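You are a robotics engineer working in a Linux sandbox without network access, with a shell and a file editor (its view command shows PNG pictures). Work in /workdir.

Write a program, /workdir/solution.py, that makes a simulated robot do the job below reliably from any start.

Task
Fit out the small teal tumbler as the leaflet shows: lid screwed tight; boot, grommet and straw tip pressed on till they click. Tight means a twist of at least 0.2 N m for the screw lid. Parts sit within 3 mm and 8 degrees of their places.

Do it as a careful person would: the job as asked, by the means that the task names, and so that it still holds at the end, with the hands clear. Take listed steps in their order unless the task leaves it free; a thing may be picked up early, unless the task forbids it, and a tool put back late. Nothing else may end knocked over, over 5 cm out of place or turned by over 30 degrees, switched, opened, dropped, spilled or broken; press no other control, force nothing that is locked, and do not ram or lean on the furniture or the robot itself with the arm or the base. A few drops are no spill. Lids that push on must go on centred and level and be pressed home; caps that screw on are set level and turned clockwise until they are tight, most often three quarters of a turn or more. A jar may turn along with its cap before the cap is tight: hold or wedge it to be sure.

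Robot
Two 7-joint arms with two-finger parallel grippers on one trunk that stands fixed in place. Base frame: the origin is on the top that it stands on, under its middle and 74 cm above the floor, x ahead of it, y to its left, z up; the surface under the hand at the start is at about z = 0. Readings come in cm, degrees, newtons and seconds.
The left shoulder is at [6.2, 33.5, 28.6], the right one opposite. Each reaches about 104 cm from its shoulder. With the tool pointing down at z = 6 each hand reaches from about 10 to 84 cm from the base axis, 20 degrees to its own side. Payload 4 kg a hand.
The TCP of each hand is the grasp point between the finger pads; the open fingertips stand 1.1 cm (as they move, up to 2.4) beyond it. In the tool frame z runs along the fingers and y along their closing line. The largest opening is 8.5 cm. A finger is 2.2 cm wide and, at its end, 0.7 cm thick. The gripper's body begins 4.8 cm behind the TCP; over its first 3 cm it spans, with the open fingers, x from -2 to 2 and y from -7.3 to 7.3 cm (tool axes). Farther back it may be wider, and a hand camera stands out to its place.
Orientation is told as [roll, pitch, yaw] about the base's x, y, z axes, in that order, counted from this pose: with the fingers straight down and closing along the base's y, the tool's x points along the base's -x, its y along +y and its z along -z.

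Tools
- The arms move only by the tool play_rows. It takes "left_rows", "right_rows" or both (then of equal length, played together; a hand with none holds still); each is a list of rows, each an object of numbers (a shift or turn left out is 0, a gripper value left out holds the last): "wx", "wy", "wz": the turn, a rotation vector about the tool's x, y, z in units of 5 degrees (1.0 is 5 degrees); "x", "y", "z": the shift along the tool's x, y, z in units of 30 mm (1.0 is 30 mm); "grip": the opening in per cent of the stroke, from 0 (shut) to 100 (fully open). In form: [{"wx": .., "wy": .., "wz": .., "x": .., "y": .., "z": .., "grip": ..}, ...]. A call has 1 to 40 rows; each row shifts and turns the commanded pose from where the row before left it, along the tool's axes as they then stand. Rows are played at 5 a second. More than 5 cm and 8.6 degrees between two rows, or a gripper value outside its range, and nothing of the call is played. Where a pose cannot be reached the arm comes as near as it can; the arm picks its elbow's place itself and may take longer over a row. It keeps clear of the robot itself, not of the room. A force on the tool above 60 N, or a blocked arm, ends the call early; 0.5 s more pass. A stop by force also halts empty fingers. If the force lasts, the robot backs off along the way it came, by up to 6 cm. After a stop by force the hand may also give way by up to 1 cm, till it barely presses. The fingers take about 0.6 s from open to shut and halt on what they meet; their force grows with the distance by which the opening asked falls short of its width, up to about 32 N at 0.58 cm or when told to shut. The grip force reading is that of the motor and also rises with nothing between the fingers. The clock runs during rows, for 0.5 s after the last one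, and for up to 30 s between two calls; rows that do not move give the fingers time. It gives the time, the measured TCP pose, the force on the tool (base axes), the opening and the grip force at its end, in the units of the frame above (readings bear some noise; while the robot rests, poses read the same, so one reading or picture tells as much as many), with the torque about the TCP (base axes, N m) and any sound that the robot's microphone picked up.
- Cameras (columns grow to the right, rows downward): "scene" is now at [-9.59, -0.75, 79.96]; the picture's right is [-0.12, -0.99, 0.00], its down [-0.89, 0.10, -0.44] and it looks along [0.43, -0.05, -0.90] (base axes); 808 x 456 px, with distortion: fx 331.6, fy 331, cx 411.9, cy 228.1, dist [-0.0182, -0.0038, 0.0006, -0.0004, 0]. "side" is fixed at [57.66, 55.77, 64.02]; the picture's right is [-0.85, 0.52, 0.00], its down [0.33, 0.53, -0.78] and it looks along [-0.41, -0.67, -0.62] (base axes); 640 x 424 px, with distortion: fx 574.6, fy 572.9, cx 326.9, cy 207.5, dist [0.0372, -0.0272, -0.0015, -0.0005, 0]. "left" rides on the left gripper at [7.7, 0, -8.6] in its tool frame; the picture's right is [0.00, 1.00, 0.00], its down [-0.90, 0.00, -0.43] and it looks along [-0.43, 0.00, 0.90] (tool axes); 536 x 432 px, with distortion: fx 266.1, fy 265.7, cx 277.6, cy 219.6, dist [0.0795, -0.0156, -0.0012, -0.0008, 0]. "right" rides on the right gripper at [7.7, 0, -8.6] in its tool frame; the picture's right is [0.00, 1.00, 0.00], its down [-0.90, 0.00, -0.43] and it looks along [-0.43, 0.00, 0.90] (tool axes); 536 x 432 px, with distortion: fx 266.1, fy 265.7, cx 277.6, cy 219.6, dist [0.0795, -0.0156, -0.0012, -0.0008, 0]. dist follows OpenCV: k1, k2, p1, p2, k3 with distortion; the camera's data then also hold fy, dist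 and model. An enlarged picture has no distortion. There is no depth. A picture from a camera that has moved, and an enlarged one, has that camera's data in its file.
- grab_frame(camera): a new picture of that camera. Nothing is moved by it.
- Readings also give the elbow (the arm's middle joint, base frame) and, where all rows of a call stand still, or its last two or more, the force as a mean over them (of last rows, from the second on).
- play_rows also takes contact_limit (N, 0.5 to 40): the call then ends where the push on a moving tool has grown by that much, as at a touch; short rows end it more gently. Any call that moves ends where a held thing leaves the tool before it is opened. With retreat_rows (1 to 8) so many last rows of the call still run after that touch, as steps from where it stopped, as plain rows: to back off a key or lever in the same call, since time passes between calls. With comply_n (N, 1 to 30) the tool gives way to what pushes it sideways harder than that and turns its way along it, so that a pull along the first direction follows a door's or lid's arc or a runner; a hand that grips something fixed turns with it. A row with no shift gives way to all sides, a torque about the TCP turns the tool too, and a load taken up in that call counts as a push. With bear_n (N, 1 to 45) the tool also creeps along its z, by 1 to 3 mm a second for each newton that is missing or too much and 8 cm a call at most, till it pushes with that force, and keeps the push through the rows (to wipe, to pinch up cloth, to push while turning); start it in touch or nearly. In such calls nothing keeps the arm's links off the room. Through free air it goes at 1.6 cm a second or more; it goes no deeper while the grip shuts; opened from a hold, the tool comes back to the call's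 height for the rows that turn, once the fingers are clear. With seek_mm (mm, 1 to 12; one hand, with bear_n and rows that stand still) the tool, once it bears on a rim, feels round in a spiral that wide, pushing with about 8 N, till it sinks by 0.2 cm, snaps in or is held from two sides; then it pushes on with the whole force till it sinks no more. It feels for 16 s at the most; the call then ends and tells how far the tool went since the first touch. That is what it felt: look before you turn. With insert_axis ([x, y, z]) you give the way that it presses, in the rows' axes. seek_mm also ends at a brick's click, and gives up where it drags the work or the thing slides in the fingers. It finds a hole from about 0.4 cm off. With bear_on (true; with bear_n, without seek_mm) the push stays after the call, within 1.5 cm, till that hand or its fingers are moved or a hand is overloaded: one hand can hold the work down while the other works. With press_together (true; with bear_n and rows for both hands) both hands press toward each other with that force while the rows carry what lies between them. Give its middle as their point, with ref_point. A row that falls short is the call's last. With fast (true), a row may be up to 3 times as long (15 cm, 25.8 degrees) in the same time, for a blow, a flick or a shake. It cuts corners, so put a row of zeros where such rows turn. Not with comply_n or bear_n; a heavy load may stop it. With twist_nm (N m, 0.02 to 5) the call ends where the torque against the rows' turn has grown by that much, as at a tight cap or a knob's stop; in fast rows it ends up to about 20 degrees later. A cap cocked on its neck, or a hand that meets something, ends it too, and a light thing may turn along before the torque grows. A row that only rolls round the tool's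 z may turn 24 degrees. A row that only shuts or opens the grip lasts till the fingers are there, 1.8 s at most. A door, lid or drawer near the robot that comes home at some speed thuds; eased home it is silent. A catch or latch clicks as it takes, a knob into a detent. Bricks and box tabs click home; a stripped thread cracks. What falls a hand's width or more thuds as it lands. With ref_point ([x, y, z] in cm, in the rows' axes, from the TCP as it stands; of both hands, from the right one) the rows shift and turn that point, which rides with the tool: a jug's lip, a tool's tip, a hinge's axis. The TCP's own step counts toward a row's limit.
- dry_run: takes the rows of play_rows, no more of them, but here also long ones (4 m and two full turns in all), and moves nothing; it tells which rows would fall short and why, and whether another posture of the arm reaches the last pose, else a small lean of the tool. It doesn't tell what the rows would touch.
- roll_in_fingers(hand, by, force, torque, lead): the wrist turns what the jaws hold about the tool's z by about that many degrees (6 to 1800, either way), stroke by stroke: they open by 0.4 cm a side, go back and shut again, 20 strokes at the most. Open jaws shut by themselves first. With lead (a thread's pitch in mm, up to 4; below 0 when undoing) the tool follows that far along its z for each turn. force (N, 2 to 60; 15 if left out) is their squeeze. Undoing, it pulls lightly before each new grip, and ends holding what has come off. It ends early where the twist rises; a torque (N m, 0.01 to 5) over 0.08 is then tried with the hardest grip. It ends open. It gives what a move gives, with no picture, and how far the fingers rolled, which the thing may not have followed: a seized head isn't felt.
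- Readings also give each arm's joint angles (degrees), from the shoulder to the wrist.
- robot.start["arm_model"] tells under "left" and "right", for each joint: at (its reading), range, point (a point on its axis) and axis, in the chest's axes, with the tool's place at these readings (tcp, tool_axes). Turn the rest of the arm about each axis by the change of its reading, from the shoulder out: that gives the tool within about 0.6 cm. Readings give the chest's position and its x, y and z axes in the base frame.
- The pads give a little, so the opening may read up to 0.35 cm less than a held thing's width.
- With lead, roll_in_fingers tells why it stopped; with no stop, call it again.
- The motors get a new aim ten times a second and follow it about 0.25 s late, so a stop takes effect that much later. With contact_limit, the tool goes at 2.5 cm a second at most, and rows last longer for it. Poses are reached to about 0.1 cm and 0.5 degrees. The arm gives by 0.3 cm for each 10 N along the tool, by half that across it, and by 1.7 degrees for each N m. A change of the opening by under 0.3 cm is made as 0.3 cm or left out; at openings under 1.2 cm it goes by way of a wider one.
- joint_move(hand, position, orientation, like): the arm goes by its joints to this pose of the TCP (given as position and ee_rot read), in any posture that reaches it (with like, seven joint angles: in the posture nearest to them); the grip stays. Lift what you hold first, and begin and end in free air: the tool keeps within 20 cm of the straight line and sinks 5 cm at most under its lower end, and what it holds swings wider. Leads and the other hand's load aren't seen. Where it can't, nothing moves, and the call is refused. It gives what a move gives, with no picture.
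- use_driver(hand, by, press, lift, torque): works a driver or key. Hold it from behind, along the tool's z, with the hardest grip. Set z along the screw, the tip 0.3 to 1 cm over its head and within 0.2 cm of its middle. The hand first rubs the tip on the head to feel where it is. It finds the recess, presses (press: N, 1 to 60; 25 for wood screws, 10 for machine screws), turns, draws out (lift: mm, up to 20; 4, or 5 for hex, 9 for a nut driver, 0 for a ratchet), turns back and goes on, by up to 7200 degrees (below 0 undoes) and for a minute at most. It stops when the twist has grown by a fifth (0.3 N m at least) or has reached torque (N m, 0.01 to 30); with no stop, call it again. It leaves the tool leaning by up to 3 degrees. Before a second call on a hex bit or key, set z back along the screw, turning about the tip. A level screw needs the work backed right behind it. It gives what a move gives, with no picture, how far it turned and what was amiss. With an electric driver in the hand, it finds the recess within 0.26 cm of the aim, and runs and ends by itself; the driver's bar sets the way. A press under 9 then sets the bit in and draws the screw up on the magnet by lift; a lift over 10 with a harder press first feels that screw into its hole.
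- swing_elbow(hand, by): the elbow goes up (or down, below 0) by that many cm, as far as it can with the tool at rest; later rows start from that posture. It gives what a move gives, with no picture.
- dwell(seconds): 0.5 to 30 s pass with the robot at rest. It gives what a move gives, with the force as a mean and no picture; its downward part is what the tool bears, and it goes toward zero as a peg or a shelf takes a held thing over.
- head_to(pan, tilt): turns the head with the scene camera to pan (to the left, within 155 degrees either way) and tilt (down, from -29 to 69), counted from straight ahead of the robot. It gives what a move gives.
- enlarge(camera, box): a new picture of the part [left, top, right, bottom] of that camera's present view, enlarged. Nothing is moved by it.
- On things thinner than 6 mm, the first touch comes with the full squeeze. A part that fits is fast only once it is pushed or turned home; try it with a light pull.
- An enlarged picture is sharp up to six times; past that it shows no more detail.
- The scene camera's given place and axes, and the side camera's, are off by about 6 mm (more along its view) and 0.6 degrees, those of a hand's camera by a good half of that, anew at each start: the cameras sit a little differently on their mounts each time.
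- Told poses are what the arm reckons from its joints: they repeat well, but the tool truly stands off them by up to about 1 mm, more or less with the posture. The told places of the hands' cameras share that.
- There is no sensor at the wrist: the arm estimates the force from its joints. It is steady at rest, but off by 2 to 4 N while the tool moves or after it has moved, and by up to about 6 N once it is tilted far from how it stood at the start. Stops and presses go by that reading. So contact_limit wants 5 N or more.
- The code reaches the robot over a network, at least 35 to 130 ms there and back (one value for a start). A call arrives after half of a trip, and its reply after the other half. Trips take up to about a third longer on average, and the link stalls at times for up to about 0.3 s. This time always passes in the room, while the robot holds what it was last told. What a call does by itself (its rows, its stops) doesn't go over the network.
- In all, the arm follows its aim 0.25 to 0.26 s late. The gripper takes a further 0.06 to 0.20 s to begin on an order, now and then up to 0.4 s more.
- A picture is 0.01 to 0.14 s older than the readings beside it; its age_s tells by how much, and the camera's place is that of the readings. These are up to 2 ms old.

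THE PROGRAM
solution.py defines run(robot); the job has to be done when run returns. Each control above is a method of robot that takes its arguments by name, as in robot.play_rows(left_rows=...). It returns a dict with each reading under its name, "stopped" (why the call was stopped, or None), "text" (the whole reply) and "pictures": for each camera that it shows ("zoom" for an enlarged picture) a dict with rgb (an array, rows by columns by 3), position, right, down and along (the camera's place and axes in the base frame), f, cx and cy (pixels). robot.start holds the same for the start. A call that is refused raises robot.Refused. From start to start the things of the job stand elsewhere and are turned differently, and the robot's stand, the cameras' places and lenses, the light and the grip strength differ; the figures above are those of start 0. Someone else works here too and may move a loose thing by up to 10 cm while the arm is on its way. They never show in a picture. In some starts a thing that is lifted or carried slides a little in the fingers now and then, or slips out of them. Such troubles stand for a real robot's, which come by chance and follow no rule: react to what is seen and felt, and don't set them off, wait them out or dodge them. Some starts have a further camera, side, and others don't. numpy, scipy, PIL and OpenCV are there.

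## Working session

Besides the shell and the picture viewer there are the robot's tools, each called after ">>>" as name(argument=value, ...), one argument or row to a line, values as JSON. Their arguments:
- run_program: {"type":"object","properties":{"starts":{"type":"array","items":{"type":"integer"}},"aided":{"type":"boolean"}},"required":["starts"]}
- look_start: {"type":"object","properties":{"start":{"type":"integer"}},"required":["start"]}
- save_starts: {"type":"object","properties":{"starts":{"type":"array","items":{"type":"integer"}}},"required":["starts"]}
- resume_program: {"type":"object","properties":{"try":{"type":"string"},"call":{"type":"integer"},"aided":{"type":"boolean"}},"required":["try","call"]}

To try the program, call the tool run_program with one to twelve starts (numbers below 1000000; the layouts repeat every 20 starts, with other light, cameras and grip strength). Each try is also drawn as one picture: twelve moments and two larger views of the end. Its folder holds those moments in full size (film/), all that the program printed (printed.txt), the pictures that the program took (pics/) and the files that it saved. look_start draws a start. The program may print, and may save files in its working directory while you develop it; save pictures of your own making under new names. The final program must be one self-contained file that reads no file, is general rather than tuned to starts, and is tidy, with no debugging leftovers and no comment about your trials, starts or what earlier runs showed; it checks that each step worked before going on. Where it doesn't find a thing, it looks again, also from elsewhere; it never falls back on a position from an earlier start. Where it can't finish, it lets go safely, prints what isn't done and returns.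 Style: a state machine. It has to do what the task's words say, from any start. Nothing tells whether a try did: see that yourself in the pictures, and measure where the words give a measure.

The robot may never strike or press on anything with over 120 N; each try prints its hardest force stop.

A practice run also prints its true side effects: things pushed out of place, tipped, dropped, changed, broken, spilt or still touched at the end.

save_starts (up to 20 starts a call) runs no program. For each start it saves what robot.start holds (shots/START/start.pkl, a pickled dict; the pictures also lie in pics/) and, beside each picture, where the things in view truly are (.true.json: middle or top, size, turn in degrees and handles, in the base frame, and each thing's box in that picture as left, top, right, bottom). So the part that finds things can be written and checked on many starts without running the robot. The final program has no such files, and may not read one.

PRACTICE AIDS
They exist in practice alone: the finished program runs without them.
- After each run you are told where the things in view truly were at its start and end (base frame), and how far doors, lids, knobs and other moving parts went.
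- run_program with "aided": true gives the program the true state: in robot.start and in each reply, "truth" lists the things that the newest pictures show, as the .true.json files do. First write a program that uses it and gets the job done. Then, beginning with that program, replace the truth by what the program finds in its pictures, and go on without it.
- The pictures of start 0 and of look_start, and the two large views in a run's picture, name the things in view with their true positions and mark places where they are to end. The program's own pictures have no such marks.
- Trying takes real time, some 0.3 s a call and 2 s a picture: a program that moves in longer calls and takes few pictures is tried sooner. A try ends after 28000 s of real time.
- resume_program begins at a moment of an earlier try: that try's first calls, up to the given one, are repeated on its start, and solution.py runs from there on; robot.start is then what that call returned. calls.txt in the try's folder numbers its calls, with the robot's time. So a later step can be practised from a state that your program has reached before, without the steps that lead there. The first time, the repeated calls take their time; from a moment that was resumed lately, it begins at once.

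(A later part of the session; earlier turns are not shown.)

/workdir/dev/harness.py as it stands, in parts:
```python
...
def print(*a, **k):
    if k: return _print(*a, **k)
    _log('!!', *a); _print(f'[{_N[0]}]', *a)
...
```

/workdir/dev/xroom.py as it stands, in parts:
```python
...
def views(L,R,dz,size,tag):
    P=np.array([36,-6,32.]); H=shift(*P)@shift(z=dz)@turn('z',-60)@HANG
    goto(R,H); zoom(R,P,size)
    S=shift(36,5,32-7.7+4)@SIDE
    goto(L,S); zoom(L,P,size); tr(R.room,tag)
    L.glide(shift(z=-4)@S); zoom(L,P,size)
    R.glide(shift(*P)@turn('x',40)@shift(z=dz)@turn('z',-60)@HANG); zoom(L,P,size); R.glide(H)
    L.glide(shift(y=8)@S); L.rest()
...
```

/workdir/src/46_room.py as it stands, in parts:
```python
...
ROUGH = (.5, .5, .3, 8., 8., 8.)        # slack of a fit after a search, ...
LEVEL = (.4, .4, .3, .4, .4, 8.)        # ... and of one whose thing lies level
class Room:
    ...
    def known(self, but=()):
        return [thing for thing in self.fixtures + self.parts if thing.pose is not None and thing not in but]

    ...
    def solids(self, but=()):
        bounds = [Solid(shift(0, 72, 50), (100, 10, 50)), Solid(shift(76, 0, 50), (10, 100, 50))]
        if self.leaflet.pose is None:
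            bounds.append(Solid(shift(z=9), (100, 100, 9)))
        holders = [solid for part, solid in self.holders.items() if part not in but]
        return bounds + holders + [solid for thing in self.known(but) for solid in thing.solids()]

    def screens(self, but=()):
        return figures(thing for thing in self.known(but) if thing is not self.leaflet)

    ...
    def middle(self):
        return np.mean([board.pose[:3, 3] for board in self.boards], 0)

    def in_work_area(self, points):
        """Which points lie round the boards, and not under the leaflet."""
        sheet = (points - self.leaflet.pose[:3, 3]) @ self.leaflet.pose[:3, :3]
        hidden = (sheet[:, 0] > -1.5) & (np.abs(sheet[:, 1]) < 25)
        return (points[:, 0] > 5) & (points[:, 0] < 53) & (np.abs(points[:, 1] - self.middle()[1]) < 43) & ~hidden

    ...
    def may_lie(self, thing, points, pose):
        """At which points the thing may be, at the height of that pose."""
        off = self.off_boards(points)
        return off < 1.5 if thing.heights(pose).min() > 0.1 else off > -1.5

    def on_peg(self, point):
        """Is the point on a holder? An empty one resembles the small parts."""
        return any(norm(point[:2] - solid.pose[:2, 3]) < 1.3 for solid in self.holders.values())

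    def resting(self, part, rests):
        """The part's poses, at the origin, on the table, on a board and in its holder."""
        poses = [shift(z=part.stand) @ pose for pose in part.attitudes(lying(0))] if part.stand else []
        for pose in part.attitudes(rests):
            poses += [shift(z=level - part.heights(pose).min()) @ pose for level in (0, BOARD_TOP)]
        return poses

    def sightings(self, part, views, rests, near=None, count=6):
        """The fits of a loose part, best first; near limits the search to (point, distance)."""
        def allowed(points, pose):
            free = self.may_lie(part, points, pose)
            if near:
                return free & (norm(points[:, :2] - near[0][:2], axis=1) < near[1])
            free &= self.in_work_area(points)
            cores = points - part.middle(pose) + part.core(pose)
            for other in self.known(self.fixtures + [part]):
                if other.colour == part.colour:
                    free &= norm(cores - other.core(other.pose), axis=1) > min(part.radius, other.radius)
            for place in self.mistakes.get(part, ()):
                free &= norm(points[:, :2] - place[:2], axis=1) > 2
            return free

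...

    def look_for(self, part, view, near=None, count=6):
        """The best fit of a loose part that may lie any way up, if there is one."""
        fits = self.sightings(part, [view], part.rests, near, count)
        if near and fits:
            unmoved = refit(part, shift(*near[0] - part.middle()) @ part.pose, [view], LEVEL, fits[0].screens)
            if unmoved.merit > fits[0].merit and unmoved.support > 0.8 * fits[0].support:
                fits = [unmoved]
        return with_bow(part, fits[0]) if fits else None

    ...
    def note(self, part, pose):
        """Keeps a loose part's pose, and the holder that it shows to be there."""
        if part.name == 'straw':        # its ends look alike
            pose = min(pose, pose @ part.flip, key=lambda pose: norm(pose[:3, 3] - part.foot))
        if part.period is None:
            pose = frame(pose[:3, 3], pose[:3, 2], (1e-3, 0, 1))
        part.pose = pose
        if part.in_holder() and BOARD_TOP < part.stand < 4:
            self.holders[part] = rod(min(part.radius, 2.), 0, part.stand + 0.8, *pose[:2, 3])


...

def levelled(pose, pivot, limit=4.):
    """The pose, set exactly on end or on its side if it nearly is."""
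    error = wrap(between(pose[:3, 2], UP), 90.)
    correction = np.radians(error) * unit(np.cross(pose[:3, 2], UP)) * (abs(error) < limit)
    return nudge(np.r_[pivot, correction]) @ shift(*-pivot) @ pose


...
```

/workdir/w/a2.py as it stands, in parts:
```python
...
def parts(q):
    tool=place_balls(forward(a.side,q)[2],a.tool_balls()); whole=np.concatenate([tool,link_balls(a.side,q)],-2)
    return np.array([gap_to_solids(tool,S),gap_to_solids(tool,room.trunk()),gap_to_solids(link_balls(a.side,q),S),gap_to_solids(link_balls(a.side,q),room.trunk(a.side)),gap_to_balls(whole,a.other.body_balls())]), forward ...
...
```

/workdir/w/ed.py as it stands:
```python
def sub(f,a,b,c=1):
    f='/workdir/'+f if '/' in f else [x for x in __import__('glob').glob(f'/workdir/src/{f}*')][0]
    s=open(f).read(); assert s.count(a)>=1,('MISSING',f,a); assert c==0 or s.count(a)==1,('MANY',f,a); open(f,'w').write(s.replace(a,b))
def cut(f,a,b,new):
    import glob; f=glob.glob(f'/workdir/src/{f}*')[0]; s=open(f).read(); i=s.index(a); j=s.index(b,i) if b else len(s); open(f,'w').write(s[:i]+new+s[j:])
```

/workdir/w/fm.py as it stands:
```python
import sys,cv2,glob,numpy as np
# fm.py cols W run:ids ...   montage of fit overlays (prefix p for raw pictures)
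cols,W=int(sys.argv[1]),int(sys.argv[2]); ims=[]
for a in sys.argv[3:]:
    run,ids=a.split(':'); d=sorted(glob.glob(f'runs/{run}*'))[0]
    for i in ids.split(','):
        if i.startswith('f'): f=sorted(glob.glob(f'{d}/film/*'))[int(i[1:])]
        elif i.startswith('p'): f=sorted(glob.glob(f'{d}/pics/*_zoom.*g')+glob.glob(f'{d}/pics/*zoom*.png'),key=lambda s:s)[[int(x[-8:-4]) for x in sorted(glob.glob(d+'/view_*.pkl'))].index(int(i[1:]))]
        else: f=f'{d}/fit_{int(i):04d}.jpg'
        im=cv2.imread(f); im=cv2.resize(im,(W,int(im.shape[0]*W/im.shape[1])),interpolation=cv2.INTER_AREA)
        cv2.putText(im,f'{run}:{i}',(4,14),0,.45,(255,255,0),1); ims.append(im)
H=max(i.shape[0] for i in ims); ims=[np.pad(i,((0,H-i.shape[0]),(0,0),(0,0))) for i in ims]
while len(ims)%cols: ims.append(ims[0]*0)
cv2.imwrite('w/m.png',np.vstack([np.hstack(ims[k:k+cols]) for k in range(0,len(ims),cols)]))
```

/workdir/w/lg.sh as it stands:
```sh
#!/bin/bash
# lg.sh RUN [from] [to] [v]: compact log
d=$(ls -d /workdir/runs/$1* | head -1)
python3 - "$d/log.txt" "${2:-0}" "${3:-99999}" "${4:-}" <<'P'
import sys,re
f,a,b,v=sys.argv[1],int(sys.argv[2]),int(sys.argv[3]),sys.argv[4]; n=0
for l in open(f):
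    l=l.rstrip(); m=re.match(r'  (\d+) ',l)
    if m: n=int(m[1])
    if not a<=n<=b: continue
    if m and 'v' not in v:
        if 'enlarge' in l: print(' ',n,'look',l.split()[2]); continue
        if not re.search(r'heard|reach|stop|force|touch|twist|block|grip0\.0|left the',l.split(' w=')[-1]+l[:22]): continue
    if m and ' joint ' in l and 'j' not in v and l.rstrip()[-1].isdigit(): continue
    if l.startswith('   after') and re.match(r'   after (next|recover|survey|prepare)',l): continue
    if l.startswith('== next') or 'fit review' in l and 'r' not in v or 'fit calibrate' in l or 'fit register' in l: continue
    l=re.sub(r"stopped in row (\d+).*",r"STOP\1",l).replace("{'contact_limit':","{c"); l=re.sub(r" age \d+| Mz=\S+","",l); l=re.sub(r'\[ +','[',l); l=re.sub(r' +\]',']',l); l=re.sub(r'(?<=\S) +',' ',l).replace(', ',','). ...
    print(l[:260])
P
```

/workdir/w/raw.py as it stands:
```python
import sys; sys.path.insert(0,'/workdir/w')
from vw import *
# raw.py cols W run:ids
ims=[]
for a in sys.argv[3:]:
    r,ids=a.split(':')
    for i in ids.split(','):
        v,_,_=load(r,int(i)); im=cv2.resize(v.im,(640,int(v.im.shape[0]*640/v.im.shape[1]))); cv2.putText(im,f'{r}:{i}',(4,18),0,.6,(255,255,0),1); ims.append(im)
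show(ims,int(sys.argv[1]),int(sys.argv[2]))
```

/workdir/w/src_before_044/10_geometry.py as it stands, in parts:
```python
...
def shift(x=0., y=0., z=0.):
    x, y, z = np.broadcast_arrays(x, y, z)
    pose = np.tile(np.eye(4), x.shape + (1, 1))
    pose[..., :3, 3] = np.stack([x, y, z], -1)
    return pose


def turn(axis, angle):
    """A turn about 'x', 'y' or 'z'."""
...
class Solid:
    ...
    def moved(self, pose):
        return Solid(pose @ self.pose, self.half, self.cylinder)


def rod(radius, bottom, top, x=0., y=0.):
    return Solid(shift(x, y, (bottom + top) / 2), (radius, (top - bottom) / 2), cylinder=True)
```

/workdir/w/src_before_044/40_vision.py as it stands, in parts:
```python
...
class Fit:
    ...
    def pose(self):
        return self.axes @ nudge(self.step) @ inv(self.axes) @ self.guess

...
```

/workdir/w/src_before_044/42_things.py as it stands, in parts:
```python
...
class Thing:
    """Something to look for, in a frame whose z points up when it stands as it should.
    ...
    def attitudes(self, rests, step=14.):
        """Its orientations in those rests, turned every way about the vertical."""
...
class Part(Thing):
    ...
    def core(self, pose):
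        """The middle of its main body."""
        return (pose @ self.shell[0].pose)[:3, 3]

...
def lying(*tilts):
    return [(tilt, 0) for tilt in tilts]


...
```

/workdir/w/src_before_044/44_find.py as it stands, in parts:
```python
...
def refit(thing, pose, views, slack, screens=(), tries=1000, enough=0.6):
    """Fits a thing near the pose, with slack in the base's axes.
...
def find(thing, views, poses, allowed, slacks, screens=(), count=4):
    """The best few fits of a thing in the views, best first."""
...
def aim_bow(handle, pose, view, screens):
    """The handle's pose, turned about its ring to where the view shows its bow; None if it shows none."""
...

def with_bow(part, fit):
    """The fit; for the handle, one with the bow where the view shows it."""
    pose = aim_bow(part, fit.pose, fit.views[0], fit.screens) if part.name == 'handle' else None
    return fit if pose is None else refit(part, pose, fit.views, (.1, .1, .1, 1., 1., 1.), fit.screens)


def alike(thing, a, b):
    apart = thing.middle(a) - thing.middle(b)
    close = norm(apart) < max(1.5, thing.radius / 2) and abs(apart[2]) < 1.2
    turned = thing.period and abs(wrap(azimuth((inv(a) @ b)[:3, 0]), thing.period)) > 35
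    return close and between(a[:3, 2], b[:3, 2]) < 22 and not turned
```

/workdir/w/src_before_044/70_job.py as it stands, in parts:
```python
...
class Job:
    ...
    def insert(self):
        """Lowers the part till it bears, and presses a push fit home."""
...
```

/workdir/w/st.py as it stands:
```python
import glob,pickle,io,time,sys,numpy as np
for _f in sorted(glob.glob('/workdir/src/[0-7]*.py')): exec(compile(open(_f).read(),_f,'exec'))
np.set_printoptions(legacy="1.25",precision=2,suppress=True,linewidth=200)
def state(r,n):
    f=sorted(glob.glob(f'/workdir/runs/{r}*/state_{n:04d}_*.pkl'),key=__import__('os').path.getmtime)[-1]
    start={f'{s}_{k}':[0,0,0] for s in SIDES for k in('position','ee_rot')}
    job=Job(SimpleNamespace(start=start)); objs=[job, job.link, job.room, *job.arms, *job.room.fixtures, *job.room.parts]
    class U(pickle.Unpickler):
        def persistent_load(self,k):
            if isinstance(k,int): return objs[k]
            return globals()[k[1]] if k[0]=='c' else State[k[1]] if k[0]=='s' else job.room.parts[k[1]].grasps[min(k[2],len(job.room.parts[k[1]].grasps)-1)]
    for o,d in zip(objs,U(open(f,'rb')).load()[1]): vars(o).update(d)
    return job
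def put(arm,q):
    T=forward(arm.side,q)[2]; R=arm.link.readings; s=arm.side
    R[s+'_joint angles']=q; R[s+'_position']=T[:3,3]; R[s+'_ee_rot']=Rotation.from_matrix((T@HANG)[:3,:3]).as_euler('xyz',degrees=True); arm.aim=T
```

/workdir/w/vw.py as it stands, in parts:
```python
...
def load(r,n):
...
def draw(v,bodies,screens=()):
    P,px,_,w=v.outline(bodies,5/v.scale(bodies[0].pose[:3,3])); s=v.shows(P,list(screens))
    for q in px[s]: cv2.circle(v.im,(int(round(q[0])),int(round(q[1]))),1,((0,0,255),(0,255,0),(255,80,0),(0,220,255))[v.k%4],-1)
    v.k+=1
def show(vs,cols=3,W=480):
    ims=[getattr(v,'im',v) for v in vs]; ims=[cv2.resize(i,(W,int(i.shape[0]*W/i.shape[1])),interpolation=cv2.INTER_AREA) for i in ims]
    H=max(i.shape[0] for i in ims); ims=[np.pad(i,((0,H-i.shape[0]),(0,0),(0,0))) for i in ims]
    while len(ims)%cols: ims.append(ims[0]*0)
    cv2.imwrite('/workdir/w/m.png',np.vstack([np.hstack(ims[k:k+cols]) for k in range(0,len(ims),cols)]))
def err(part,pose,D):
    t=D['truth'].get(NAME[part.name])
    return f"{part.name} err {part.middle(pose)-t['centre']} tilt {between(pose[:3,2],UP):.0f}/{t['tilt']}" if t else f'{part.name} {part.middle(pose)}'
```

```bash
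cd /workdir; cat src/50_arm.py
```

```text
# --------------------------------------------------------------------------- moving

class Link:
    """The robot, with its newest readings."""

    def __init__(self, robot):
        self.robot = robot
        self.readings = dict(robot.start)
        self.clicks = 0

    def call(self, control, **arguments):
        try:
            reply = getattr(self.robot, control)(**arguments)
        except self.robot.Refused as refusal:
            raise Trouble(f'{control} was refused: {refusal}') from None
        self.readings.update(reply)
        self.clicks += any('heard' in line and ('snap' in line or 'click' in line)
                           for line in reply['text'].splitlines())
        return reply


class Camera:
    """One of the robot's cameras, with its colour cast and the error of its mount."""

    def __init__(self, link, name):
        self.link, self.name = link, name
        picture = link.call('grab_frame', camera=name)['pictures'][name]
        self.focal, self.middle = picture['f'], np.array([picture['cx'], picture['cy']])
        self.size = np.array(np.shape(picture['rgb'])[1::-1]) - 1
        self.cast = colour_cast(picture['rgb'])
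        self.first_place = told_camera(picture)
        self.error = np.eye(4)

    def look(self, place, points, zoom, screens=()):
        """A view that holds the points, enlarged by zoom at most, from the camera's present place."""
        local = carry(inv(place), np.asarray(points, float))
        pixels = np.clip(self.middle + self.focal * local[:, :2] / np.maximum(local[:, 2:], 1.), 0, self.size)
        low, high = pixels.min(0), pixels.max(0)
        span = self.size * np.clip(np.max((high - low) / self.size), 1 / zoom, 1)
        corner = np.clip((low + high - span) / 2, 0, self.size - span)
        box = [int(value) for value in (*corner, *corner + span)]
        picture = self.link.call('enlarge', camera=self.name, box=box)['pictures']['zoom']
        return View(picture, told_camera(picture) @ self.error, self.cast, screens)


def around(points, margin):
    """The points with a margin on every side."""
    return (np.reshape(points, (-1, 1, 3)) + margin * np.r_[np.eye(3), -np.eye(3)]).reshape(-1, 3)


class Arm:
    """One arm: its readings, what it carries, and the moves it can make."""

    def __init__(self, link, side, room):
        self.link, self.side, self.room = link, side, room
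        self.other = None
        self.aim = self.pose            # the commanded pose
        self.part = None                # what the fingers hold ...
        self.hold = None                # ... its pose in the tool frame ...
        self.grasp = None               # ... and how it was taken
        self.camera = self.mount = None
        self.chance = np.random.default_rng(1)
        self.whim = 0.                  # how much chance has a say in the choice of a posture

    def reading(self, name):
        return np.array(self.link.readings[f'{self.side}_{name}'])

    @property
    def pose(self):
        pose = shift(*self.reading('position'))
        pose[:3, :3] = Rotation.from_euler('xyz', self.reading('ee_rot'), degrees=True).as_matrix()
        return pose @ HANG

    @property
    def joints(self):
        return wrap(self.reading('joint angles'))

    @property
    def opening(self):
        return float(self.reading('opening'))

    # ---- looking

    def calibrate(self):
        """Finds how the hand camera truly sits, from the finger pads at three openings."""
        self.camera = Camera(self.link, self.side)
        self.mount = inv(self.pose) @ self.camera.first_place
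        pads = {}
        for opening in (1.5, 5., STROKE):
            edges = pad_edges(self.grip(opening)).moved(self.pose)
            corners = around(carry(edges.pose, edges.starts), 0.9)
            pads[self.camera.look(self.pose @ self.mount, corners, 3.)] = [edges]
        camera = next(iter(pads)).camera
        fit = Fit(pads, np.eye(4), list(pads), camera, (.3, .3, .35, .3, .3, .3)).search().polish().polish()
        if fit.score > 0.6:
            self.camera.error = inv(camera) @ inv(fit.pose) @ camera

    def fingers(self):
        return moved(finger_blocks(self.opening), self.pose)

    def look(self, points, zoom=3.):
        return self.camera.look(self.pose @ self.mount, points, zoom, self.fingers() + self.other.fingers())

    def load(self):
        """The held part's bodies as they are now."""
        squash = np.diag([1., min(1., self.opening / self.grasp.width) if self.part.soft else 1., 1., 1.])
        return moved(self.part.bodies, self.pose @ squash @ self.hold)

    def holds(self):
        """Do the fingers feel the part between them?"""
        least = self.grasp.width * (0.5 if self.part.soft else 0.7) - 0.1
        return least < self.opening < self.grasp.width + 0.55

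    def see_hold(self, view, play=(.15, .08, .01)):
        """Measures how the part sits in the fingers: nearly as before, unless it is seen to have slid."""
        axes = self.pose @ shift(z=fingertip(self.opening) - 0.6)
        fit = Fit(self.load(), np.eye(4), [view], axes, (*play, 1., 1., 2.)).search().polish()
        for swing in (0, 25, -25, 50, -50):
            swung = axes @ turn('y', swing) @ inv(axes)
            slid = Fit(self.load(), swung, [view], axes, (.6, .15, .7, 5., 12., 8.)).search().polish()
            if slid.score > fit.score + (0.15 if swing else 0.08) and slid.support > 0.6 * fit.support:
                fit = slid
            if fit.score > 0.65:
                break
        if fit.score < 0.4:
            raise Trouble(f'the {self.part.name} is not seen in the fingers')
        self.hold = inv(self.pose) @ fit.pose @ self.pose @ self.hold

    def load_points(self):
        return around(carry(self.pose @ self.hold, self.part.hull), 0.8)

    # ---- planning

    def tool_balls(self, opening=None):
        """The hand with its load, or the empty hand at the given opening."""
        if opening is not None:
            return hand_balls(opening)
        balls = hand_balls(self.opening)
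        if self.part:
            balls = np.concatenate([balls, place_balls(self.hold, self.part.balls)])
        return balls

    def body_balls(self):
        return np.concatenate([place_balls(self.pose, self.tool_balls()),
                               link_balls(self.side, self.joints)])

    def link_gap(self, joints, solids):
        return gap_to_solids(link_balls(self.side, joints), solids + self.room.trunk(self.side))

    def postures(self, poses, solids):
        """For each run of tool poses (n x m x 4 x 4): the best joints at its first pose, and
        the cost of going through it with that swing of the elbow."""
        joints = inverse(self.side, poses[:, :, None], SWINGS)
        cost = strain(joints).max(1) + ((SWINGS - 20) / 60) ** 2
        cost[np.abs(np.diff(joints, axis=1)).max((1, 3), initial=0) > 100] = np.inf
        cost += np.maximum(0, 4 - self.link_gap(joints, solids).min(1)) ** 4 / 16
        cost += self.whim * self.chance.random(cost.shape[:1] + (1,))
        best = np.argmin(cost, 1)
        rows = np.arange(len(poses))
        return joints[rows, 0, best], cost[rows, best]

    def gaps(self, joints, solids):
        """How far the arm and its load keep from everything, in each posture."""
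        tool = place_balls(forward(self.side, joints)[2], self.tool_balls())
        whole = np.concatenate([tool, link_balls(self.side, joints)], -2)
        return np.min([gap_to_solids(tool, solids + self.room.trunk()),
                       self.link_gap(joints, solids),
                       gap_to_balls(whole, self.other.body_balls()) - 1.], 0)

    def waypoints(self, start, goal):
        """Postures that may lie on the way: off both ends, between them, at rest, and some by chance."""
        def nearby(joints, by, back=0.):
            choice = inverse(self.side, shift(*by) @ forward(self.side, joints)[2] @ shift(z=-back), SWINGS)
            return choice[np.argmin(np.abs(choice - joints).sum(1) + strain(choice))]

        ends = [nearby(joints, up * UP, back) for joints in (start, goal)
                for up, back in ((3, 0), (7, 0), (12, 0), (18, 0), (25, 0), (0, 3), (0, 7), (6, 6))]
        middles = [nearby(start + (goal - start) * t, up * UP) for t in (0.3, 0.5, 0.7) for up in (5, 12, 20)]
        chances = [nearby(start + (goal - start) * t, self.chance.uniform((-30, -15, -5), (8, 15, 25)))
                   for t in np.linspace(0, 1, 40)]
        chances += [middles[4] + self.chance.normal(0, spread, 7) for spread in range(10, 50)]
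        postures = np.array(ends + middles + [self.rest_joints()] + chances)
        tips = forward(self.side, postures)[2][:, :3, 3]
        return postures[np.isfinite(strain(postures)) & (tips[:, 0] > 10) & (tips[:, 2] < 75)]

    def route(self, goal):
        """Postures that lead to the goal by the shortest way with room to spare."""
        solids = self.room.solids()
        nodes = np.concatenate([[self.joints, goal], self.waypoints(self.joints, goal)])
        gaps = self.gaps(nodes, solids)
        tips = forward(self.side, nodes)[2][:, :3, 3]
        lengths = 10 + norm(tips[:, None] - tips, axis=-1) + np.abs(nodes[:, None] - nodes).max(-1) / 4

        @functools.cache
        def spare(a, b):
            """The largest margin, growing from the gaps at both ends, that a straight way keeps."""
            way = np.linspace(nodes[a], nodes[b], int(np.abs(nodes[b] - nodes[a]).max() / 2.5) + 2)
            from_ends = norm(forward(self.side, way)[2][:, None, :3, 3] - tips[:2], axis=-1)
            gap = self.gaps(way, solids)
            return np.maximum(gap, 20 * np.max((gap[:, None] - gaps[:2] + 0.3) / (from_ends + 1e-3), 1)).min()

        for margin in (3., 2., 1.) if gaps[1] > -1 else ():
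            usable = gaps >= np.minimum(margin, gaps[:2].min() - 0.3)
            graph = lengths * usable * usable[:, None]
            for _ in range(120):
                previous = dijkstra(graph, indices=1, return_predecessors=True)[1]
                if previous[0] < 0:
                    break
                stops = [0]
                while stops[-1] != 1:
                    stops.append(previous[stops[-1]])
                blocked = [leg for leg in zip(stops, stops[1:]) if spare(*sorted(leg)) < margin]
                if not blocked:
                    return list(nodes[stops[1:]])
                for a, b in blocked:
                    graph[a, b] = graph[b, a] = 0
        raise Trouble(f'the {self.side} arm finds no free way')

    def rest_joints(self):
        tool = shift(34, 45 * SIDES[self.side], 47) @ turn('z', 180) @ HANG
        return inverse(self.side, tool, np.array(10.))

    # ---- acting

    def travel(self, joints, pose=None):
        """Goes by the joints to a posture in free air; pose is the tool's exact pose there."""
        stops = [self.joints] + self.route(joints)
        way = [a + (b - a) * t for a, b in zip(stops, stops[1:])
               for t in np.linspace(0, 1, int(np.abs(b - a).max() / 45) + 2)[1:]]
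        for posture in way[:-1]:
            self.swing_to(posture)
        self.swing_to(way[-1], pose)

    def swing_to(self, posture, pose=None, splits=2):
        """One move by the joints, in halves if the robot finds no way for the whole."""
        goal = forward(self.side, posture)[2] if pose is None else pose
        with warnings.catch_warnings():
            warnings.simplefilter('ignore')         # at a pitch of 90 degrees any roll will do
            angles = Rotation.from_matrix((goal @ HANG)[:3, :3]).as_euler('xyz', degrees=True)
        try:
            stopped = self.link.call('joint_move', hand=self.side, position=goal[:3, 3].tolist(),
                                     orientation=angles.tolist(), like=posture.tolist())['stopped']
        except Trouble:
            if not splits:
                raise
            self.swing_to((self.joints + posture) / 2, None, splits - 1)
            self.swing_to(posture, pose, splits - 1)
            return
        self.aim = self.pose if stopped else goal
        if stopped:
            raise Trouble(f'the {self.side} arm was stopped: {stopped}')

    def rest(self):
        if norm(self.pose[:3, 3] - forward(self.side, self.rest_joints())[2][:3, 3]) > 3:
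            self.travel(self.rest_joints())

    def play(self, rows, **options):
        return self.link.call('play_rows', **{f'{self.side}_rows': rows}, **options)

    def glide(self, goal, step=2.5, angle=7., **options):
        """Moves the tool in a straight line. Returns the last reply."""
        change = inv(self.aim) @ goal
        twist = Rotation.from_matrix(change[:3, :3]).as_rotvec()
        count = int(max(norm(change[:3, 3]) / step,
                        np.degrees(norm(twist)) / angle)) + 1
        rows = []
        for k in range(count):
            along = Rotation.from_rotvec(-twist * k / count).apply(change[:3, 3]) / count / 3
            values = np.concatenate([along, np.degrees(twist) / count / 5])
            rows.append(dict(zip(('x', 'y', 'z', 'wx', 'wy', 'wz'), values.tolist())))
        rows.append({'x': 0.})
        for first in range(0, len(rows), 40):
            reply = self.play(rows[first:first + 40], **options)
            if reply['stopped'] or 'out of reach' in reply['text']:
                self.aim = self.pose
                return reply
        self.aim = goal
        return reply

    def grip(self, opening):
        """Opens or shuts the fingers. Returns the opening that they come to."""
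        self.play([{'grip': float(np.clip(opening / STROKE * 100, 0, 100))}])
        return self.opening

    def feel(self, goal, step, limit=6.):
        """Moves toward the goal till something holds the tool up twice over. Tells whether it did."""
        while True:
            before = self.pose[:3, 3]
            if not self.glide(goal, step=step, contact_limit=limit)['stopped']:
                return False
            if norm(self.pose[:3, 3] - before) < 0.12:
                return True

    def move(self, goal, **options):
        """Like glide, but the goal has to be reached."""
        reply = self.glide(goal, **options)
        if norm(self.pose[:3, 3] - goal[:3, 3]) > 0.6:
            raise Trouble(f'the {self.side} hand fell short: {reply["stopped"] or "out of reach"}')

    def poise(self, goal, point):
        """Comes down on a goal so that a point of the tool is truly over its aim.

        Returns the shift by which the aims have to lie aside for that."""
        aside = np.zeros(2)
        for height in (0.5, 0.25, 0.):
            self.move(shift(*aside, height) @ goal)
            aside += 0.7 * (carry(goal, point[None]) - carry(self.pose, point[None]))[0, :2]
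        return shift(*aside)

    def take(self, part, grasp, hold):
        """Shuts the fingers on a part."""
        self.part, self.grasp, self.hold = part, grasp, hold
        if not self.squeeze():
            self.let_go()
            raise Trouble(f'the fingers missed the {part.name}')

    def squeeze(self):
        """Shuts the fingers and tells whether the part is there.

        Eases them if it is squashed out of round, unless it needs the hard grip to be pressed home."""
        self.grip(0)
        if self.holds() and self.part.soft and self.part.click is None and self.opening < self.grasp.width - 0.5:
            self.grip(self.grasp.width * 0.94)
        return self.holds()

    def let_go(self, force=8.):
        """Opens the fingers. A pad that may be wedged in a ring slides down its wall first, with that force at most."""
        if self.grasp.by_wall:
            self.grip(self.opening + 0.5)
            free = self.pose[2, 3] - 0.42
            for _ in range(7):
                if self.pose[2, 3] > free and self.reading('force')[2] < force:
                    self.glide(shift(z=-0.25) @ self.aim)
        self.part = None
        self.grip(self.grasp.opening)

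    def back_off(self, distance):
        """Draws the hand back along its fingers."""
        self.glide(self.aim @ shift(z=-distance), step=1.5)

    def retreat(self):
        """Draws the hand, with what it holds, into free air."""
        for _ in range(8):
            balls = place_balls(self.pose, self.tool_balls())
            if min(gap_to_solids(balls, self.room.solids()), gap_to_balls(balls, self.other.body_balls())) > 1.5:
                return
            way = UP if self.part else -self.pose[:3, 2]
            self.feel(shift(*2.5 * way) @ self.pose, 0.5, 12.)
```

```bash
cd /workdir; w/lg.sh 043_start476 570 890 | grep -E '^(==|!!)|tip at|T\[|tip nothing' | grep -v '== \(recover\|survey\)' | cut -c1-170 | head -100
```

```text
  573 l grip0.0 t=1009.8 p=[22.28,-24.34,5.88] r=[-0.2,0.1,-54.9] F=[-1.3,-1.6,0.5] w=1.3 T[22.4,-24.4,3.9]/2 T[25.4,-3.6,6.8]/0
!! FORCED DROP tip [22.33 -24.34 9.73]
  576 l grip0.0 t=1014.9 p=[22.33,-24.34,9.73] r=[-0.1,0.2,-54.9] F=[-0.5,0.5,-0.8] w=0.0 T[23.0,-24.4,4.1]/34 T[25.4,-3.6,6.8]/0
   after pick cpu 0.7: tip at [22.33 -24.37 7.83] err [-0.67 0.03 3.73] tilt 0.0/34
!! tip: it slipped out of the fingers
  577 l grip0.0 t=1015.6 p=[22.33,-24.34,9.73] r=[-0.1,0.2,-54.9] F=[-0.6,0.5,-0.8] w=0.0 T[23.0,-24.4,4.1]/34 T[25.4,-3.6,6.8]/0
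== search tip [590]
     look_for tip nothing
     look_for 0.22 tip at [23.65 -23.32 2.18] err [0.65 1.08 -1.92] tilt 90.0/34
     look_for tip nothing
     look_for 0.20 tip at [23.8 -24.94 2.43] err [0.8 -0.54 -1.67] tilt 91.0/34
     look_for 0.35 tip at [37.89 -10.37 0.65] err [14.89 14.03 -3.45] tilt 90.0/34
     look_for 0.34 tip at [31.88 -3.79 0.65] err [8.88 20.61 -3.45] tilt 88.5/34
     look_for 0.28 tip at [38.14 -10.08 0.83] err [15.14 14.32 -3.27] tilt 94.2/34
     look_for 0.25 tip at [19.42 22.67 2.45] err [-3.58 47.07 -1.65] tilt 91.0/34
     look_for 0.33 tip at [28.12 26.61 2.48] err [5.12 51.01 -1.62] tilt 89.8/34
     look_for 0.13 tip at [18.45 16.84 2.4] err [-4.55 41.24 -1.7] tilt 89.1/34
     look_for 0.35 tip at [28.56 30.26 2.63] err [5.56 54.66 -1.47] tilt 83.0/34
   after search cpu 13.8: tip at [25.45 -3.61 19.31] err [2.45 20.79 15.21] tilt 0.0/34
!! tip: the tip is nowhere to be seen
== check tip [647]
!! tip: it is not seen in its place
   after check cpu 1.1: tip at [25.56 -3.71 19.31] err [2.56 20.69 15.21] tilt 0.0/34
== check tip [652]
!! tip: it is not seen in its place
     survey 0.40 tip at [23.58 -24.91 2.5] err [0.58 -0.51 -1.6] tilt 90.0/34
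== inspect tip [665]
     look_for 0.45 tip at [23.7 -23.47 2.88] err [0.7 0.93 -1.22] tilt 163.8/34
     look_for 0.23 tip at [23.49 -23.52 2.82] err [0.49 0.88 -1.28] tilt 166.9/34
     look_for 0.45 tip at [23.7 -23.47 2.88] err [0.7 0.93 -1.22] tilt 163.8/34
     look_for 0.15 tip at [23.59 -23.9 3.06] err [0.59 0.5 -1.04] tilt 179.9/34
!! tip: it is not where it was seen
== search tip [686]
     look_for tip nothing
     look_for 0.19 tip at [6.37 -27.88 0.59] err [-16.63 -3.48 -3.51] tilt 89.9/34
     look_for 0.00 tip at [25.14 -26.4 0.65] err [2.14 -2. -3.45] tilt 90.0/34
     look_for 0.17 tip at [40.56 -16.15 1.42] err [17.56 8.25 -2.68] tilt 5.3/34
     look_for 0.27 tip at [23.39 -18.15 3.14] err [0.39 6.25 -0.96] tilt 180.0/34
     look_for 0.34 tip at [18.27 -10.05 0.65] err [-4.73 14.35 -3.45] tilt 95.6/34
     look_for 0.29 tip at [41.99 4.96 0.71] err [18.99 29.36 -3.39] tilt 89.2/34
     look_for 0.45 tip at [23.01 24.53 2.45] err [0.01 48.93 -1.65] tilt 90.7/34
     look_for 0.39 tip at [23.75 19.13 2.43] err [0.75 43.53 -1.67] tilt 90.0/34
     look_for 0.16 tip at [16.08 24.78 0.67] err [-6.92 49.18 -3.43] tilt 90.0/34
     look_for 0.34 tip at [26.91 31.4 2.43] err [3.91 55.8 -1.67] tilt 90.0/34
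   after search cpu 13.4: tip at [25.44 -3.64 19.31] err [2.44 20.76 15.21] tilt 0.0/34
!! tip: the tip is nowhere to be seen
== check tip [756]
!! tip: it is not seen in its place
   after check cpu 1.1: tip at [25.32 -3.37 19.31] err [2.32 21.03 15.21] tilt 0.0/34
== check tip [761]
!! tip: it is not seen in its place
     survey 0.64 tip at [23.24 -24.61 3.98] err [0.24 -0.21 -0.12] tilt 27.7/34
== inspect tip [779]
     look_for 0.70 tip at [22.98 -24.79 3.18] err [-0.02 -0.39 -0.92] tilt 22.8/34
     look_for 0.56 tip at [22.98 -24.59 3.67] err [-0.02 -0.19 -0.43] tilt 28.6/34
   after inspect cpu 2.3: tip at [22.92 -24.77 3.23] err [-0.08 -0.37 -0.87] tilt 25.9/34
== pick tip [786]
  796 l grip0.0 t=1416.4 p=[23.43,-24.31,5.93] r=[4.1,13.4,6.7] F=[-1.1,-1.3,0.5] w=1.22 T[23.0,-24.3,4.1]/33 T[25.4,-3.6,6.8]/0
   after pick cpu 0.6: tip at [23. -24.17 8.02] err [0. 0.03 -0.08] tilt 33.5/33
== line_up tip [797]
  798 l joint t=1421.7 p=[25.56,-20.61,14.57] r=[11.7,11.0,47.7] F=[-0.7,-0.9,-1.1] w=0.0 T[24.1,-21.0,2.4]/95 T[25.4,-3.6,6.8]/0 stopped (left hand): the held thing left
   after line_up cpu 0.1: tip at [25.05 -20.6 12.73] err [0.95 0.4 10.33] tilt 33.0/95
!! tip: the left arm was stopped: stopped (left hand): the held thing left the tool; the commanded pose is now the measured one
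  799 l grip0.0 t=1422.4 p=[25.54,-20.61,14.55] r=[11.7,11.0,47.7] F=[-0.7,-1.0,-1.3] w=0.0 T[24.1,-21.0,2.4]/95 T[25.4,-3.6,6.8]/0
     survey 0.82 tip at [24.04 -21.07 2.45] err [-0.06 -0.07 0.05] tilt 90.0/95
== inspect tip [812]
     look_for 0.74 tip at [24. -20.97 2.37] err [-0.1 0.03 -0.03] tilt 94.6/95
     look_for 0.67 tip at [24.03 -20.98 2.42] err [-0.07 0.02 0.02] tilt 95.2/95
   after inspect cpu 2.3: tip at [24.03 -20.98 2.42] err [-0.07 0.02 0.02] tilt 95.2/95
== pick tip [819]
!! tip: no hand can take it where it lies
   after pick cpu 0.3: tip at [24.03 -20.98 2.42] err [-0.07 0.02 0.02] tilt 95.2/95
== sweep tip [819]
  820 l grip0.0 t=1465.3 p=[24.02,-21.07,10.58] r=[0.0,0.1,-150.0] F=[-0.7,-1.4,-1.0] w=0.0 T[24.1,-21.0,2.4]/95 T[25.4,-3.6,6.8]/0
  827 l n11 t=1482.2 p=[23.14,-22.95,5.1] r=[30.6,26.9,52.5] F=[-0.1,1.0,1.1] w=0.0 T[24.1,-21.0,2.4]/95 T[25.4,-3.6,6.8]/0 {c 6.0} STOP10
  828 l n4 t=1483.4 p=[23.13,-22.96,5.11] r=[30.5,26.9,52.5] F=[-0.4,0.6,1.0] w=0.0 T[24.1,-21.0,2.4]/95 T[25.4,-3.6,6.8]/0 {c 6.0} STOP3
   after sweep cpu 1.4: tip at [24.03 -20.98 2.42] err [-0.07 0.02 0.02] tilt 95.2/95
== inspect tip [829]
     look_for 0.77 tip at [24.12 -21.12 2.37] err [0.02 -0.12 -0.03] tilt 95.2/95
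     look_for 0.71 tip at [24.13 -21.12 2.4] err [0.03 -0.12 -0.] tilt 95.2/95
   after inspect cpu 2.7: tip at [24.13 -21.12 2.4] err [0.03 -0.12 -0.] tilt 95.2/95
== pick tip [838]
!! tip: no hand can take it where it lies
   after pick cpu 0.3: tip at [24.13 -21.12 2.4] err [0.03 -0.12 -0.] tilt 95.2/95
== sweep tip [838]
  839 r grip0.0 t=1505.4 p=[24.01,-20.99,10.68] r=[0.2,0.0,-150.2] F=[2.1,2.8,0.5] w=0.0 T[24.1,-21.0,2.4]/95 T[25.4,-3.6,6.8]/0
  844 r n12 t=1518.7 p=[22.74,-24.22,5.93] r=[-30.9,27.0,-97.6] F=[0.7,2.0,1.6] w=0.0 T[24.1,-21.0,2.4]/95 T[25.4,-3.6,6.8]/0 {c 6.0} STOP8
  845 r n7 t=1519.7 p=[22.75,-24.23,5.94] r=[-30.8,26.9,-97.6] F=[0.6,1.4,1.0] w=0.0 T[24.1,-21.0,2.4]/95 T[25.4,-3.6,6.8]/0 {c 6.0} STOP2
   after sweep cpu 1.5: tip at [24.13 -21.12 2.4] err [0.03 -0.12 -0.] tilt 95.2/95
== inspect tip [846]
     look_for 0.73 tip at [23.97 -20.94 2.39] err [-0.13 0.06 -0.01] tilt 95.4/95
     look_for 0.70 tip at [23.96 -20.96 2.38] err [-0.14 0.04 -0.02] tilt 95.2/95
   after inspect cpu 2.5: tip at [24. -20.95 2.45] err [-0.1 0.05 0.05] tilt 90.0/95
== pick tip [855]
!! tip: no hand can take it where it lies
   after pick cpu 0.3: tip at [24. -20.95 2.45] err [-0.1 0.05 0.05] tilt 90.0/95
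== sweep tip [855]
  860 r grip0.0 t=1552.5 p=[33.99,-44.98,46.99] r=[0.0,0.2,-179.9] F=[1.6,3.1,-2.1] w=0.0 T[24.1,-21.0,2.4]/95 T[25.4,-3.6,6.8]/0
  863 r n11 t=1559.2 p=[22.72,-24.19,5.46] r=[-40.2,0.2,-135.0] F=[-0.4,1.7,2.4] w=0.0 T[24.1,-21.0,2.4]/95 T[25.4,-3.6,6.8]/0 {c 6.0} STOP7
  864 r n6 t=1560.2 p=[22.71,-24.2,5.46] r=[-40.2,0.1,-135.0] F=[0.1,1.7,2.7] w=0.0 T[24.1,-21.0,2.4]/95 T[25.4,-3.6,6.8]/0 {c 6.0} STOP2
```

```bash
cd /workdir; python3 w/fm.py 3 426 043_start476:786,818,837 2>&1 | tail -1; ls runs/043_start476/view_08* runs/043_start476/view_07[6-9]*| xargs -n1 basename | tr '\n' ' '; cat > w/t2.py <<'E'
import sys; sys.path.insert(0,'/workdir/w')
from st import *
job=state('043_start476',819); room=job.room
for p,s in room.holders.items(): print(p.name,s.pose[:3,3],s.half)
print(job.part.pose, job.part.middle())
E
python3 w/t2.py; grep -m1 -A12 -i truth runs/043_start476/log.txt | cut -c1-300 | head -5; head -c 1500 runs/043_start476/printed.txt
```

```text
view_0761.pkl view_0769.pkl view_0775.pkl view_0776.pkl view_0777.pkl view_0778.pkl view_0779.pkl view_0785.pkl view_0786.pkl view_0793.pkl view_0808.pkl view_0809.pkl view_0810.pkl view_0811.pkl view_0812.pkl view_0818.pkl view_0819.pkl view_0837.pkl view_0838.pkl view_0854.pkl view_0855.pkl view_0873.pkl view_0874.pkl seal [27.49 28.6   1.66] [2.   1.66]
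daisy [ 22.28 -18.97   1.7 ] [1.95 1.7 ]
tip [ 22.29 -24.32   1.7 ] [1.46 1.7 ]
[[ -0.03  -0.93  -0.36  24.5 ]
 [ -0.08   0.36  -0.93 -19.76]
 [  1.     0.    -0.09   2.53]
 [  0.     0.     0.     1.  ]] [ 24.03 -20.98   2.42]
[101] FORCED DROP handle [26.17  9.35 22.55]
[103] handle: the right arm was stopped: the held thing left the tool (forced)
[301] grommet: the right arm was stopped: stopped (right hand): the held thing left the tool; the commanded pose is now the measured one
[319] grommet: it sits askew
[322] grommet: it sits askew
[391] FORCED DROP straw [ 31.84 -16.99  28.69]
[393] straw: the left arm was stopped: the held thing left the tool (forced)
[574] FORCED DROP tip [ 22.33 -24.34   9.73]
[576] tip: it slipped out of the fingers
[637] tip: the tip is nowhere to be seen
[652] tip: it is not seen in its place
[655] tip: it is not seen in its place
[673] tip: it is not where it was seen
[744] tip: the tip is nowhere to be seen
[761] tip: it is not seen in its place
[769] tip: it is not seen in its place
[798] tip: the left arm was stopped: stopped (left hand): the held thing left the tool; the commanded pose is now the measured one
[819] tip: no hand can take it where it lies
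[838] tip: no hand can take it where it lies
[855] tip: no hand can take it where it lies
[874] tip: no hand can take it where it lies
[890] Not done: tip
cpu 322
```

```bash
cd /workdir; python3 w/raw.py 3 426 043_start476:818,837,785; sed -n '/^def hand_balls/,/^def /p;/^def fingertip/,/^def /p' src/30_shapes.py src/20_kinematics.py | head -70
```

```text
def fingertip(opening):
    """How far the fingertips stand beyond the TCP."""
    return 1.1 + 5.715 * (np.sqrt(1 - (opening / 11.43 - 0.1) ** 2) - 0.766)


def hand_balls(opening):
def hand_balls(opening):
    """Balls (x, y, z, radius in the tool frame) that cover the gripper and the wrist."""
    h, e = opening / 2, fingertip(opening)
    finger = [(x, h + 0.35, e - 0.35, 0.36) for x in (-0.75, 0., 0.75)]
    finger += [(x, h + 0.7, e - back, 0.7) for x in (-0.45, 0.45) for back in (1.2, 2.2, 3.2)]
    for x in (-0.7, 0.7):
        finger += [(x, h + 0.6, e - 5., 1.2), (x, h + 2., e - 4.9, 1.2), (x, 5.9, -7.6, 1.3),
                   (x, h / 2 + 3.9, e / 2 - 6.2, 1.2), (x, 2.3, -7.5, 2.2)]
    body = [(0, 0, -11.5, 4.), (0, 0, -15.5, 4.2), (0, 0, -20, 4.3), (0, 0, -25.5, 4.7),
            (0, 0, -HAND, 5.), (8.3, 0, -11.2, 2.2), (5.3, 0, -13, 1.2), (-4.4, 0, -11.4, 2.4)]
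    body += [(6.6, y, -17, 2.3) for y in (-3, 0, 3)]
    return np.array(finger + [(x, -y, z, r) for x, y, z, r in finger] + body)


def link_balls(side, joints):
```

View /workdir/w/m.png

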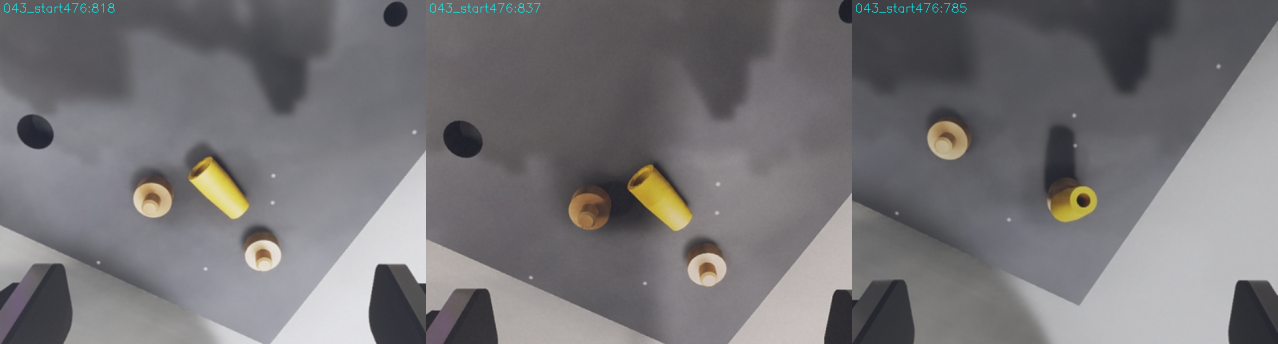

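```bash
cd /workdir; cat > w/e2.py <<'E'
import sys; sys.path.insert(0,'/workdir/w')
from ed import *
sub('46',"""        holders = [solid for part, solid in self.holders.items() if part not in but]
""","""        holders = [solid for part, solid in self.holders.items()
                   if part not in but or part.pose is None or not over(part.middle(), solid)]
""")
sub('46',"""    def on_peg(self, point):
        \"\"\"Is the point on a holder? An empty one resembles the small parts.\"\"\"
        return any(norm(point[:2] - solid.pose[:2, 3]) < 1.3 for solid in self.holders.values())

""","")
sub('46',"""        poses = [shift(z=part.stand) @ pose for pose in part.attitudes(lying(0))] if part.stand else []
""","""        perches = lying(0, 30)[:len(rests)] if part.stand else []
        poses = [shift(z=part.stand) @ pose for pose in part.attitudes(perches)]
""")
cut('46',"        def allowed(points, pose):\n            free = self.may_lie(part","    def look_for",'''        def allowed(shape, points, pose):
            free = self.may_lie(shape, points, pose)
            if near:
                return free & (norm(points[:, :2] - near[0][:2], axis=1) < near[1])
            free &= self.in_work_area(points)
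            cores = points - shape.middle(pose) + part.core(pose)
            for other in self.known(self.fixtures + [part]):
                if other.colour == part.colour:
                    free &= norm(cores - other.core(other.pose), axis=1) > min(part.radius, other.radius)
            for place in self.mistakes.get(part, ()):
                free &= norm(points[:, :2] - place[:2], axis=1) > 2
            return free

        def fits_of(shape, rests, slacks):
            return find(shape, views, self.resting(shape, rests), functools.partial(allowed, shape), slacks,
                        self.screens([part]), count)

        fits = fits_of(part, rests, [LEVEL, ROUGH])
        if part.name == 'handle' and len(rests) > 1 and not (fits and fits[0].merit > 0.6):
            ring = Thing('ring', part.colour, part.bodies[:1], part.shell[:1])      # it may lean at any slant
            for fit in fits_of(ring, lying(0, 20, 40, 60, 75, 90), [ROUGH])[:4]:
                for pose in (fit.pose, fit.pose @ shift(*2 * ring.centre) @ turn('x', 180)):
                    fits += bow_fits(part, pose, fit)
        return [fit for fit in sorted(fits, key=worth, reverse=True) if fit.merit > 0.62       # pegs resemble parts
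                or not any(over(part.middle(fit.pose), holder) for holder in self.holders.values())]

''')
sub('46',"""            self.holders[part] = rod(min(part.radius, 2.), 0, part.stand + 0.8, *pose[:2, 3])
""","""            radius, rise = (2., 0.8) if part.name == 'seal' else (1., 1.2)
            self.holders[part] = rod(radius, 0, part.stand + rise, *pose[:2, 3])
""")
sub('46',"""def levelled(""","""def over(point, holder):
    return norm(point[:2] - holder.pose[:2, 3]) < 1.3


def levelled(""")
cut('44',"def with_bow(","def alike",'''def bow_fits(handle, pose, fit):
    """The handle's fit, if there is one, with its ring in that pose and its bow where the fit's view shows it."""
    pose = aim_bow(handle, pose, fit.views[0], fit.screens)
    return [] if pose is None else [refit(handle, pose, fit.views, (.1, .1, .1, 1., 1., 1.), fit.screens)]


def with_bow(part, fit):
    """The fit; for the handle, one with the bow where the view shows it."""
    return (bow_fits(part, fit.pose, fit) + [fit])[0] if part.name == 'handle' else fit


''')
E
python3 w/e2.py; cat > w/t3.py <<'E'
import sys; sys.path.insert(0,'/workdir/w')
from vw import *
import time
vs=[]
for a in sys.argv[2:]:
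  r,ids=a.split(':')
  for n in map(int,ids.split(',')):
    v,room,D=load(r,n); p=room.named[sys.argv[1]]; p.pose=None
    t=time.time(); fit=room.look_for(p,v); print(r,n,None if fit is None else (round(fit.merit,2),err(p,fit.pose,D)),round(time.time()-t))
    if fit is not None: draw(v,moved(p.bodies,fit.pose))
    vs.append(v)
show(vs,4,320)
E
w/lg.sh 043_start466 221 412 | grep -B1 'look_for 0' | grep ' look ' | tr -d '\n'; echo; python3 w/t3.py handle 043_start465:117,124,142,145
```

```text
  225 look right  229 look right  232 look right  239 look left  245 look right  249 look right  254 look right  269 look left  333 look right  341 look left  396 look right  401 look right
043_start465 117 (np.float64(0.72), 'handle err [-0.04 -0.09  0.09] tilt 118/118') 13
043_start465 124 (np.float64(0.7), 'handle err [-0.19 -0.07  0.3 ] tilt 117/118') 22
043_start465 142 (np.float64(0.74), 'handle err [ 0.05 -0.14  0.38] tilt 117/118') 14
043_start465 145 (np.float64(0.69), 'handle err [-0.   -0.15  0.34] tilt 117/118') 14
```

```bash
cd /workdir; python3 w/t3.py handle 043_start466:219,220,221,225,229,232,333,341,396,401,350,407 2>&1 | cut -c1-150
```

```text
043_start466 219 (np.float64(0.42), 'handle err [-4.29 -4.21  0.79] tilt 105/65') 16
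043_start466 220 (np.float64(0.06), 'handle err [-19.05  13.48  -1.14] tilt 37/65') 7
043_start466 221 (np.float64(0.5), 'handle err [-0.67  1.04  4.87] tilt 18/65') 13
043_start466 225 (np.float64(0.44), 'handle err [-0.59  1.13  0.19] tilt 85/65') 22
043_start466 229 (np.float64(0.33), 'handle err [-4.22 -2.49 -1.1 ] tilt 57/65') 13
043_start466 232 (np.float64(0.42), 'handle err [-3.65 -3.88  0.82] tilt 90/65') 21
043_start466 333 (np.float64(0.24), 'handle err [-4.25  2.55  4.04] tilt 30/65') 23
043_start466 341 (np.float64(0.53), 'handle err [-3.65 -3.8   0.68] tilt 88/65') 22
043_start466 396 (np.float64(0.45), 'handle err [-3.59 -4.03  0.54] tilt 88/65') 21
043_start466 401 (np.float64(0.41), 'handle err [-3.68 -3.9   0.72] tilt 90/65') 21
043_start466 350 (np.float64(0.48), 'handle err [-0.47 -0.63  1.96] tilt 69/65') 34
043_start466 407 (np.float64(0.56), 'handle err [-1.33 -1.17  3.63] tilt 172/65') 13
```

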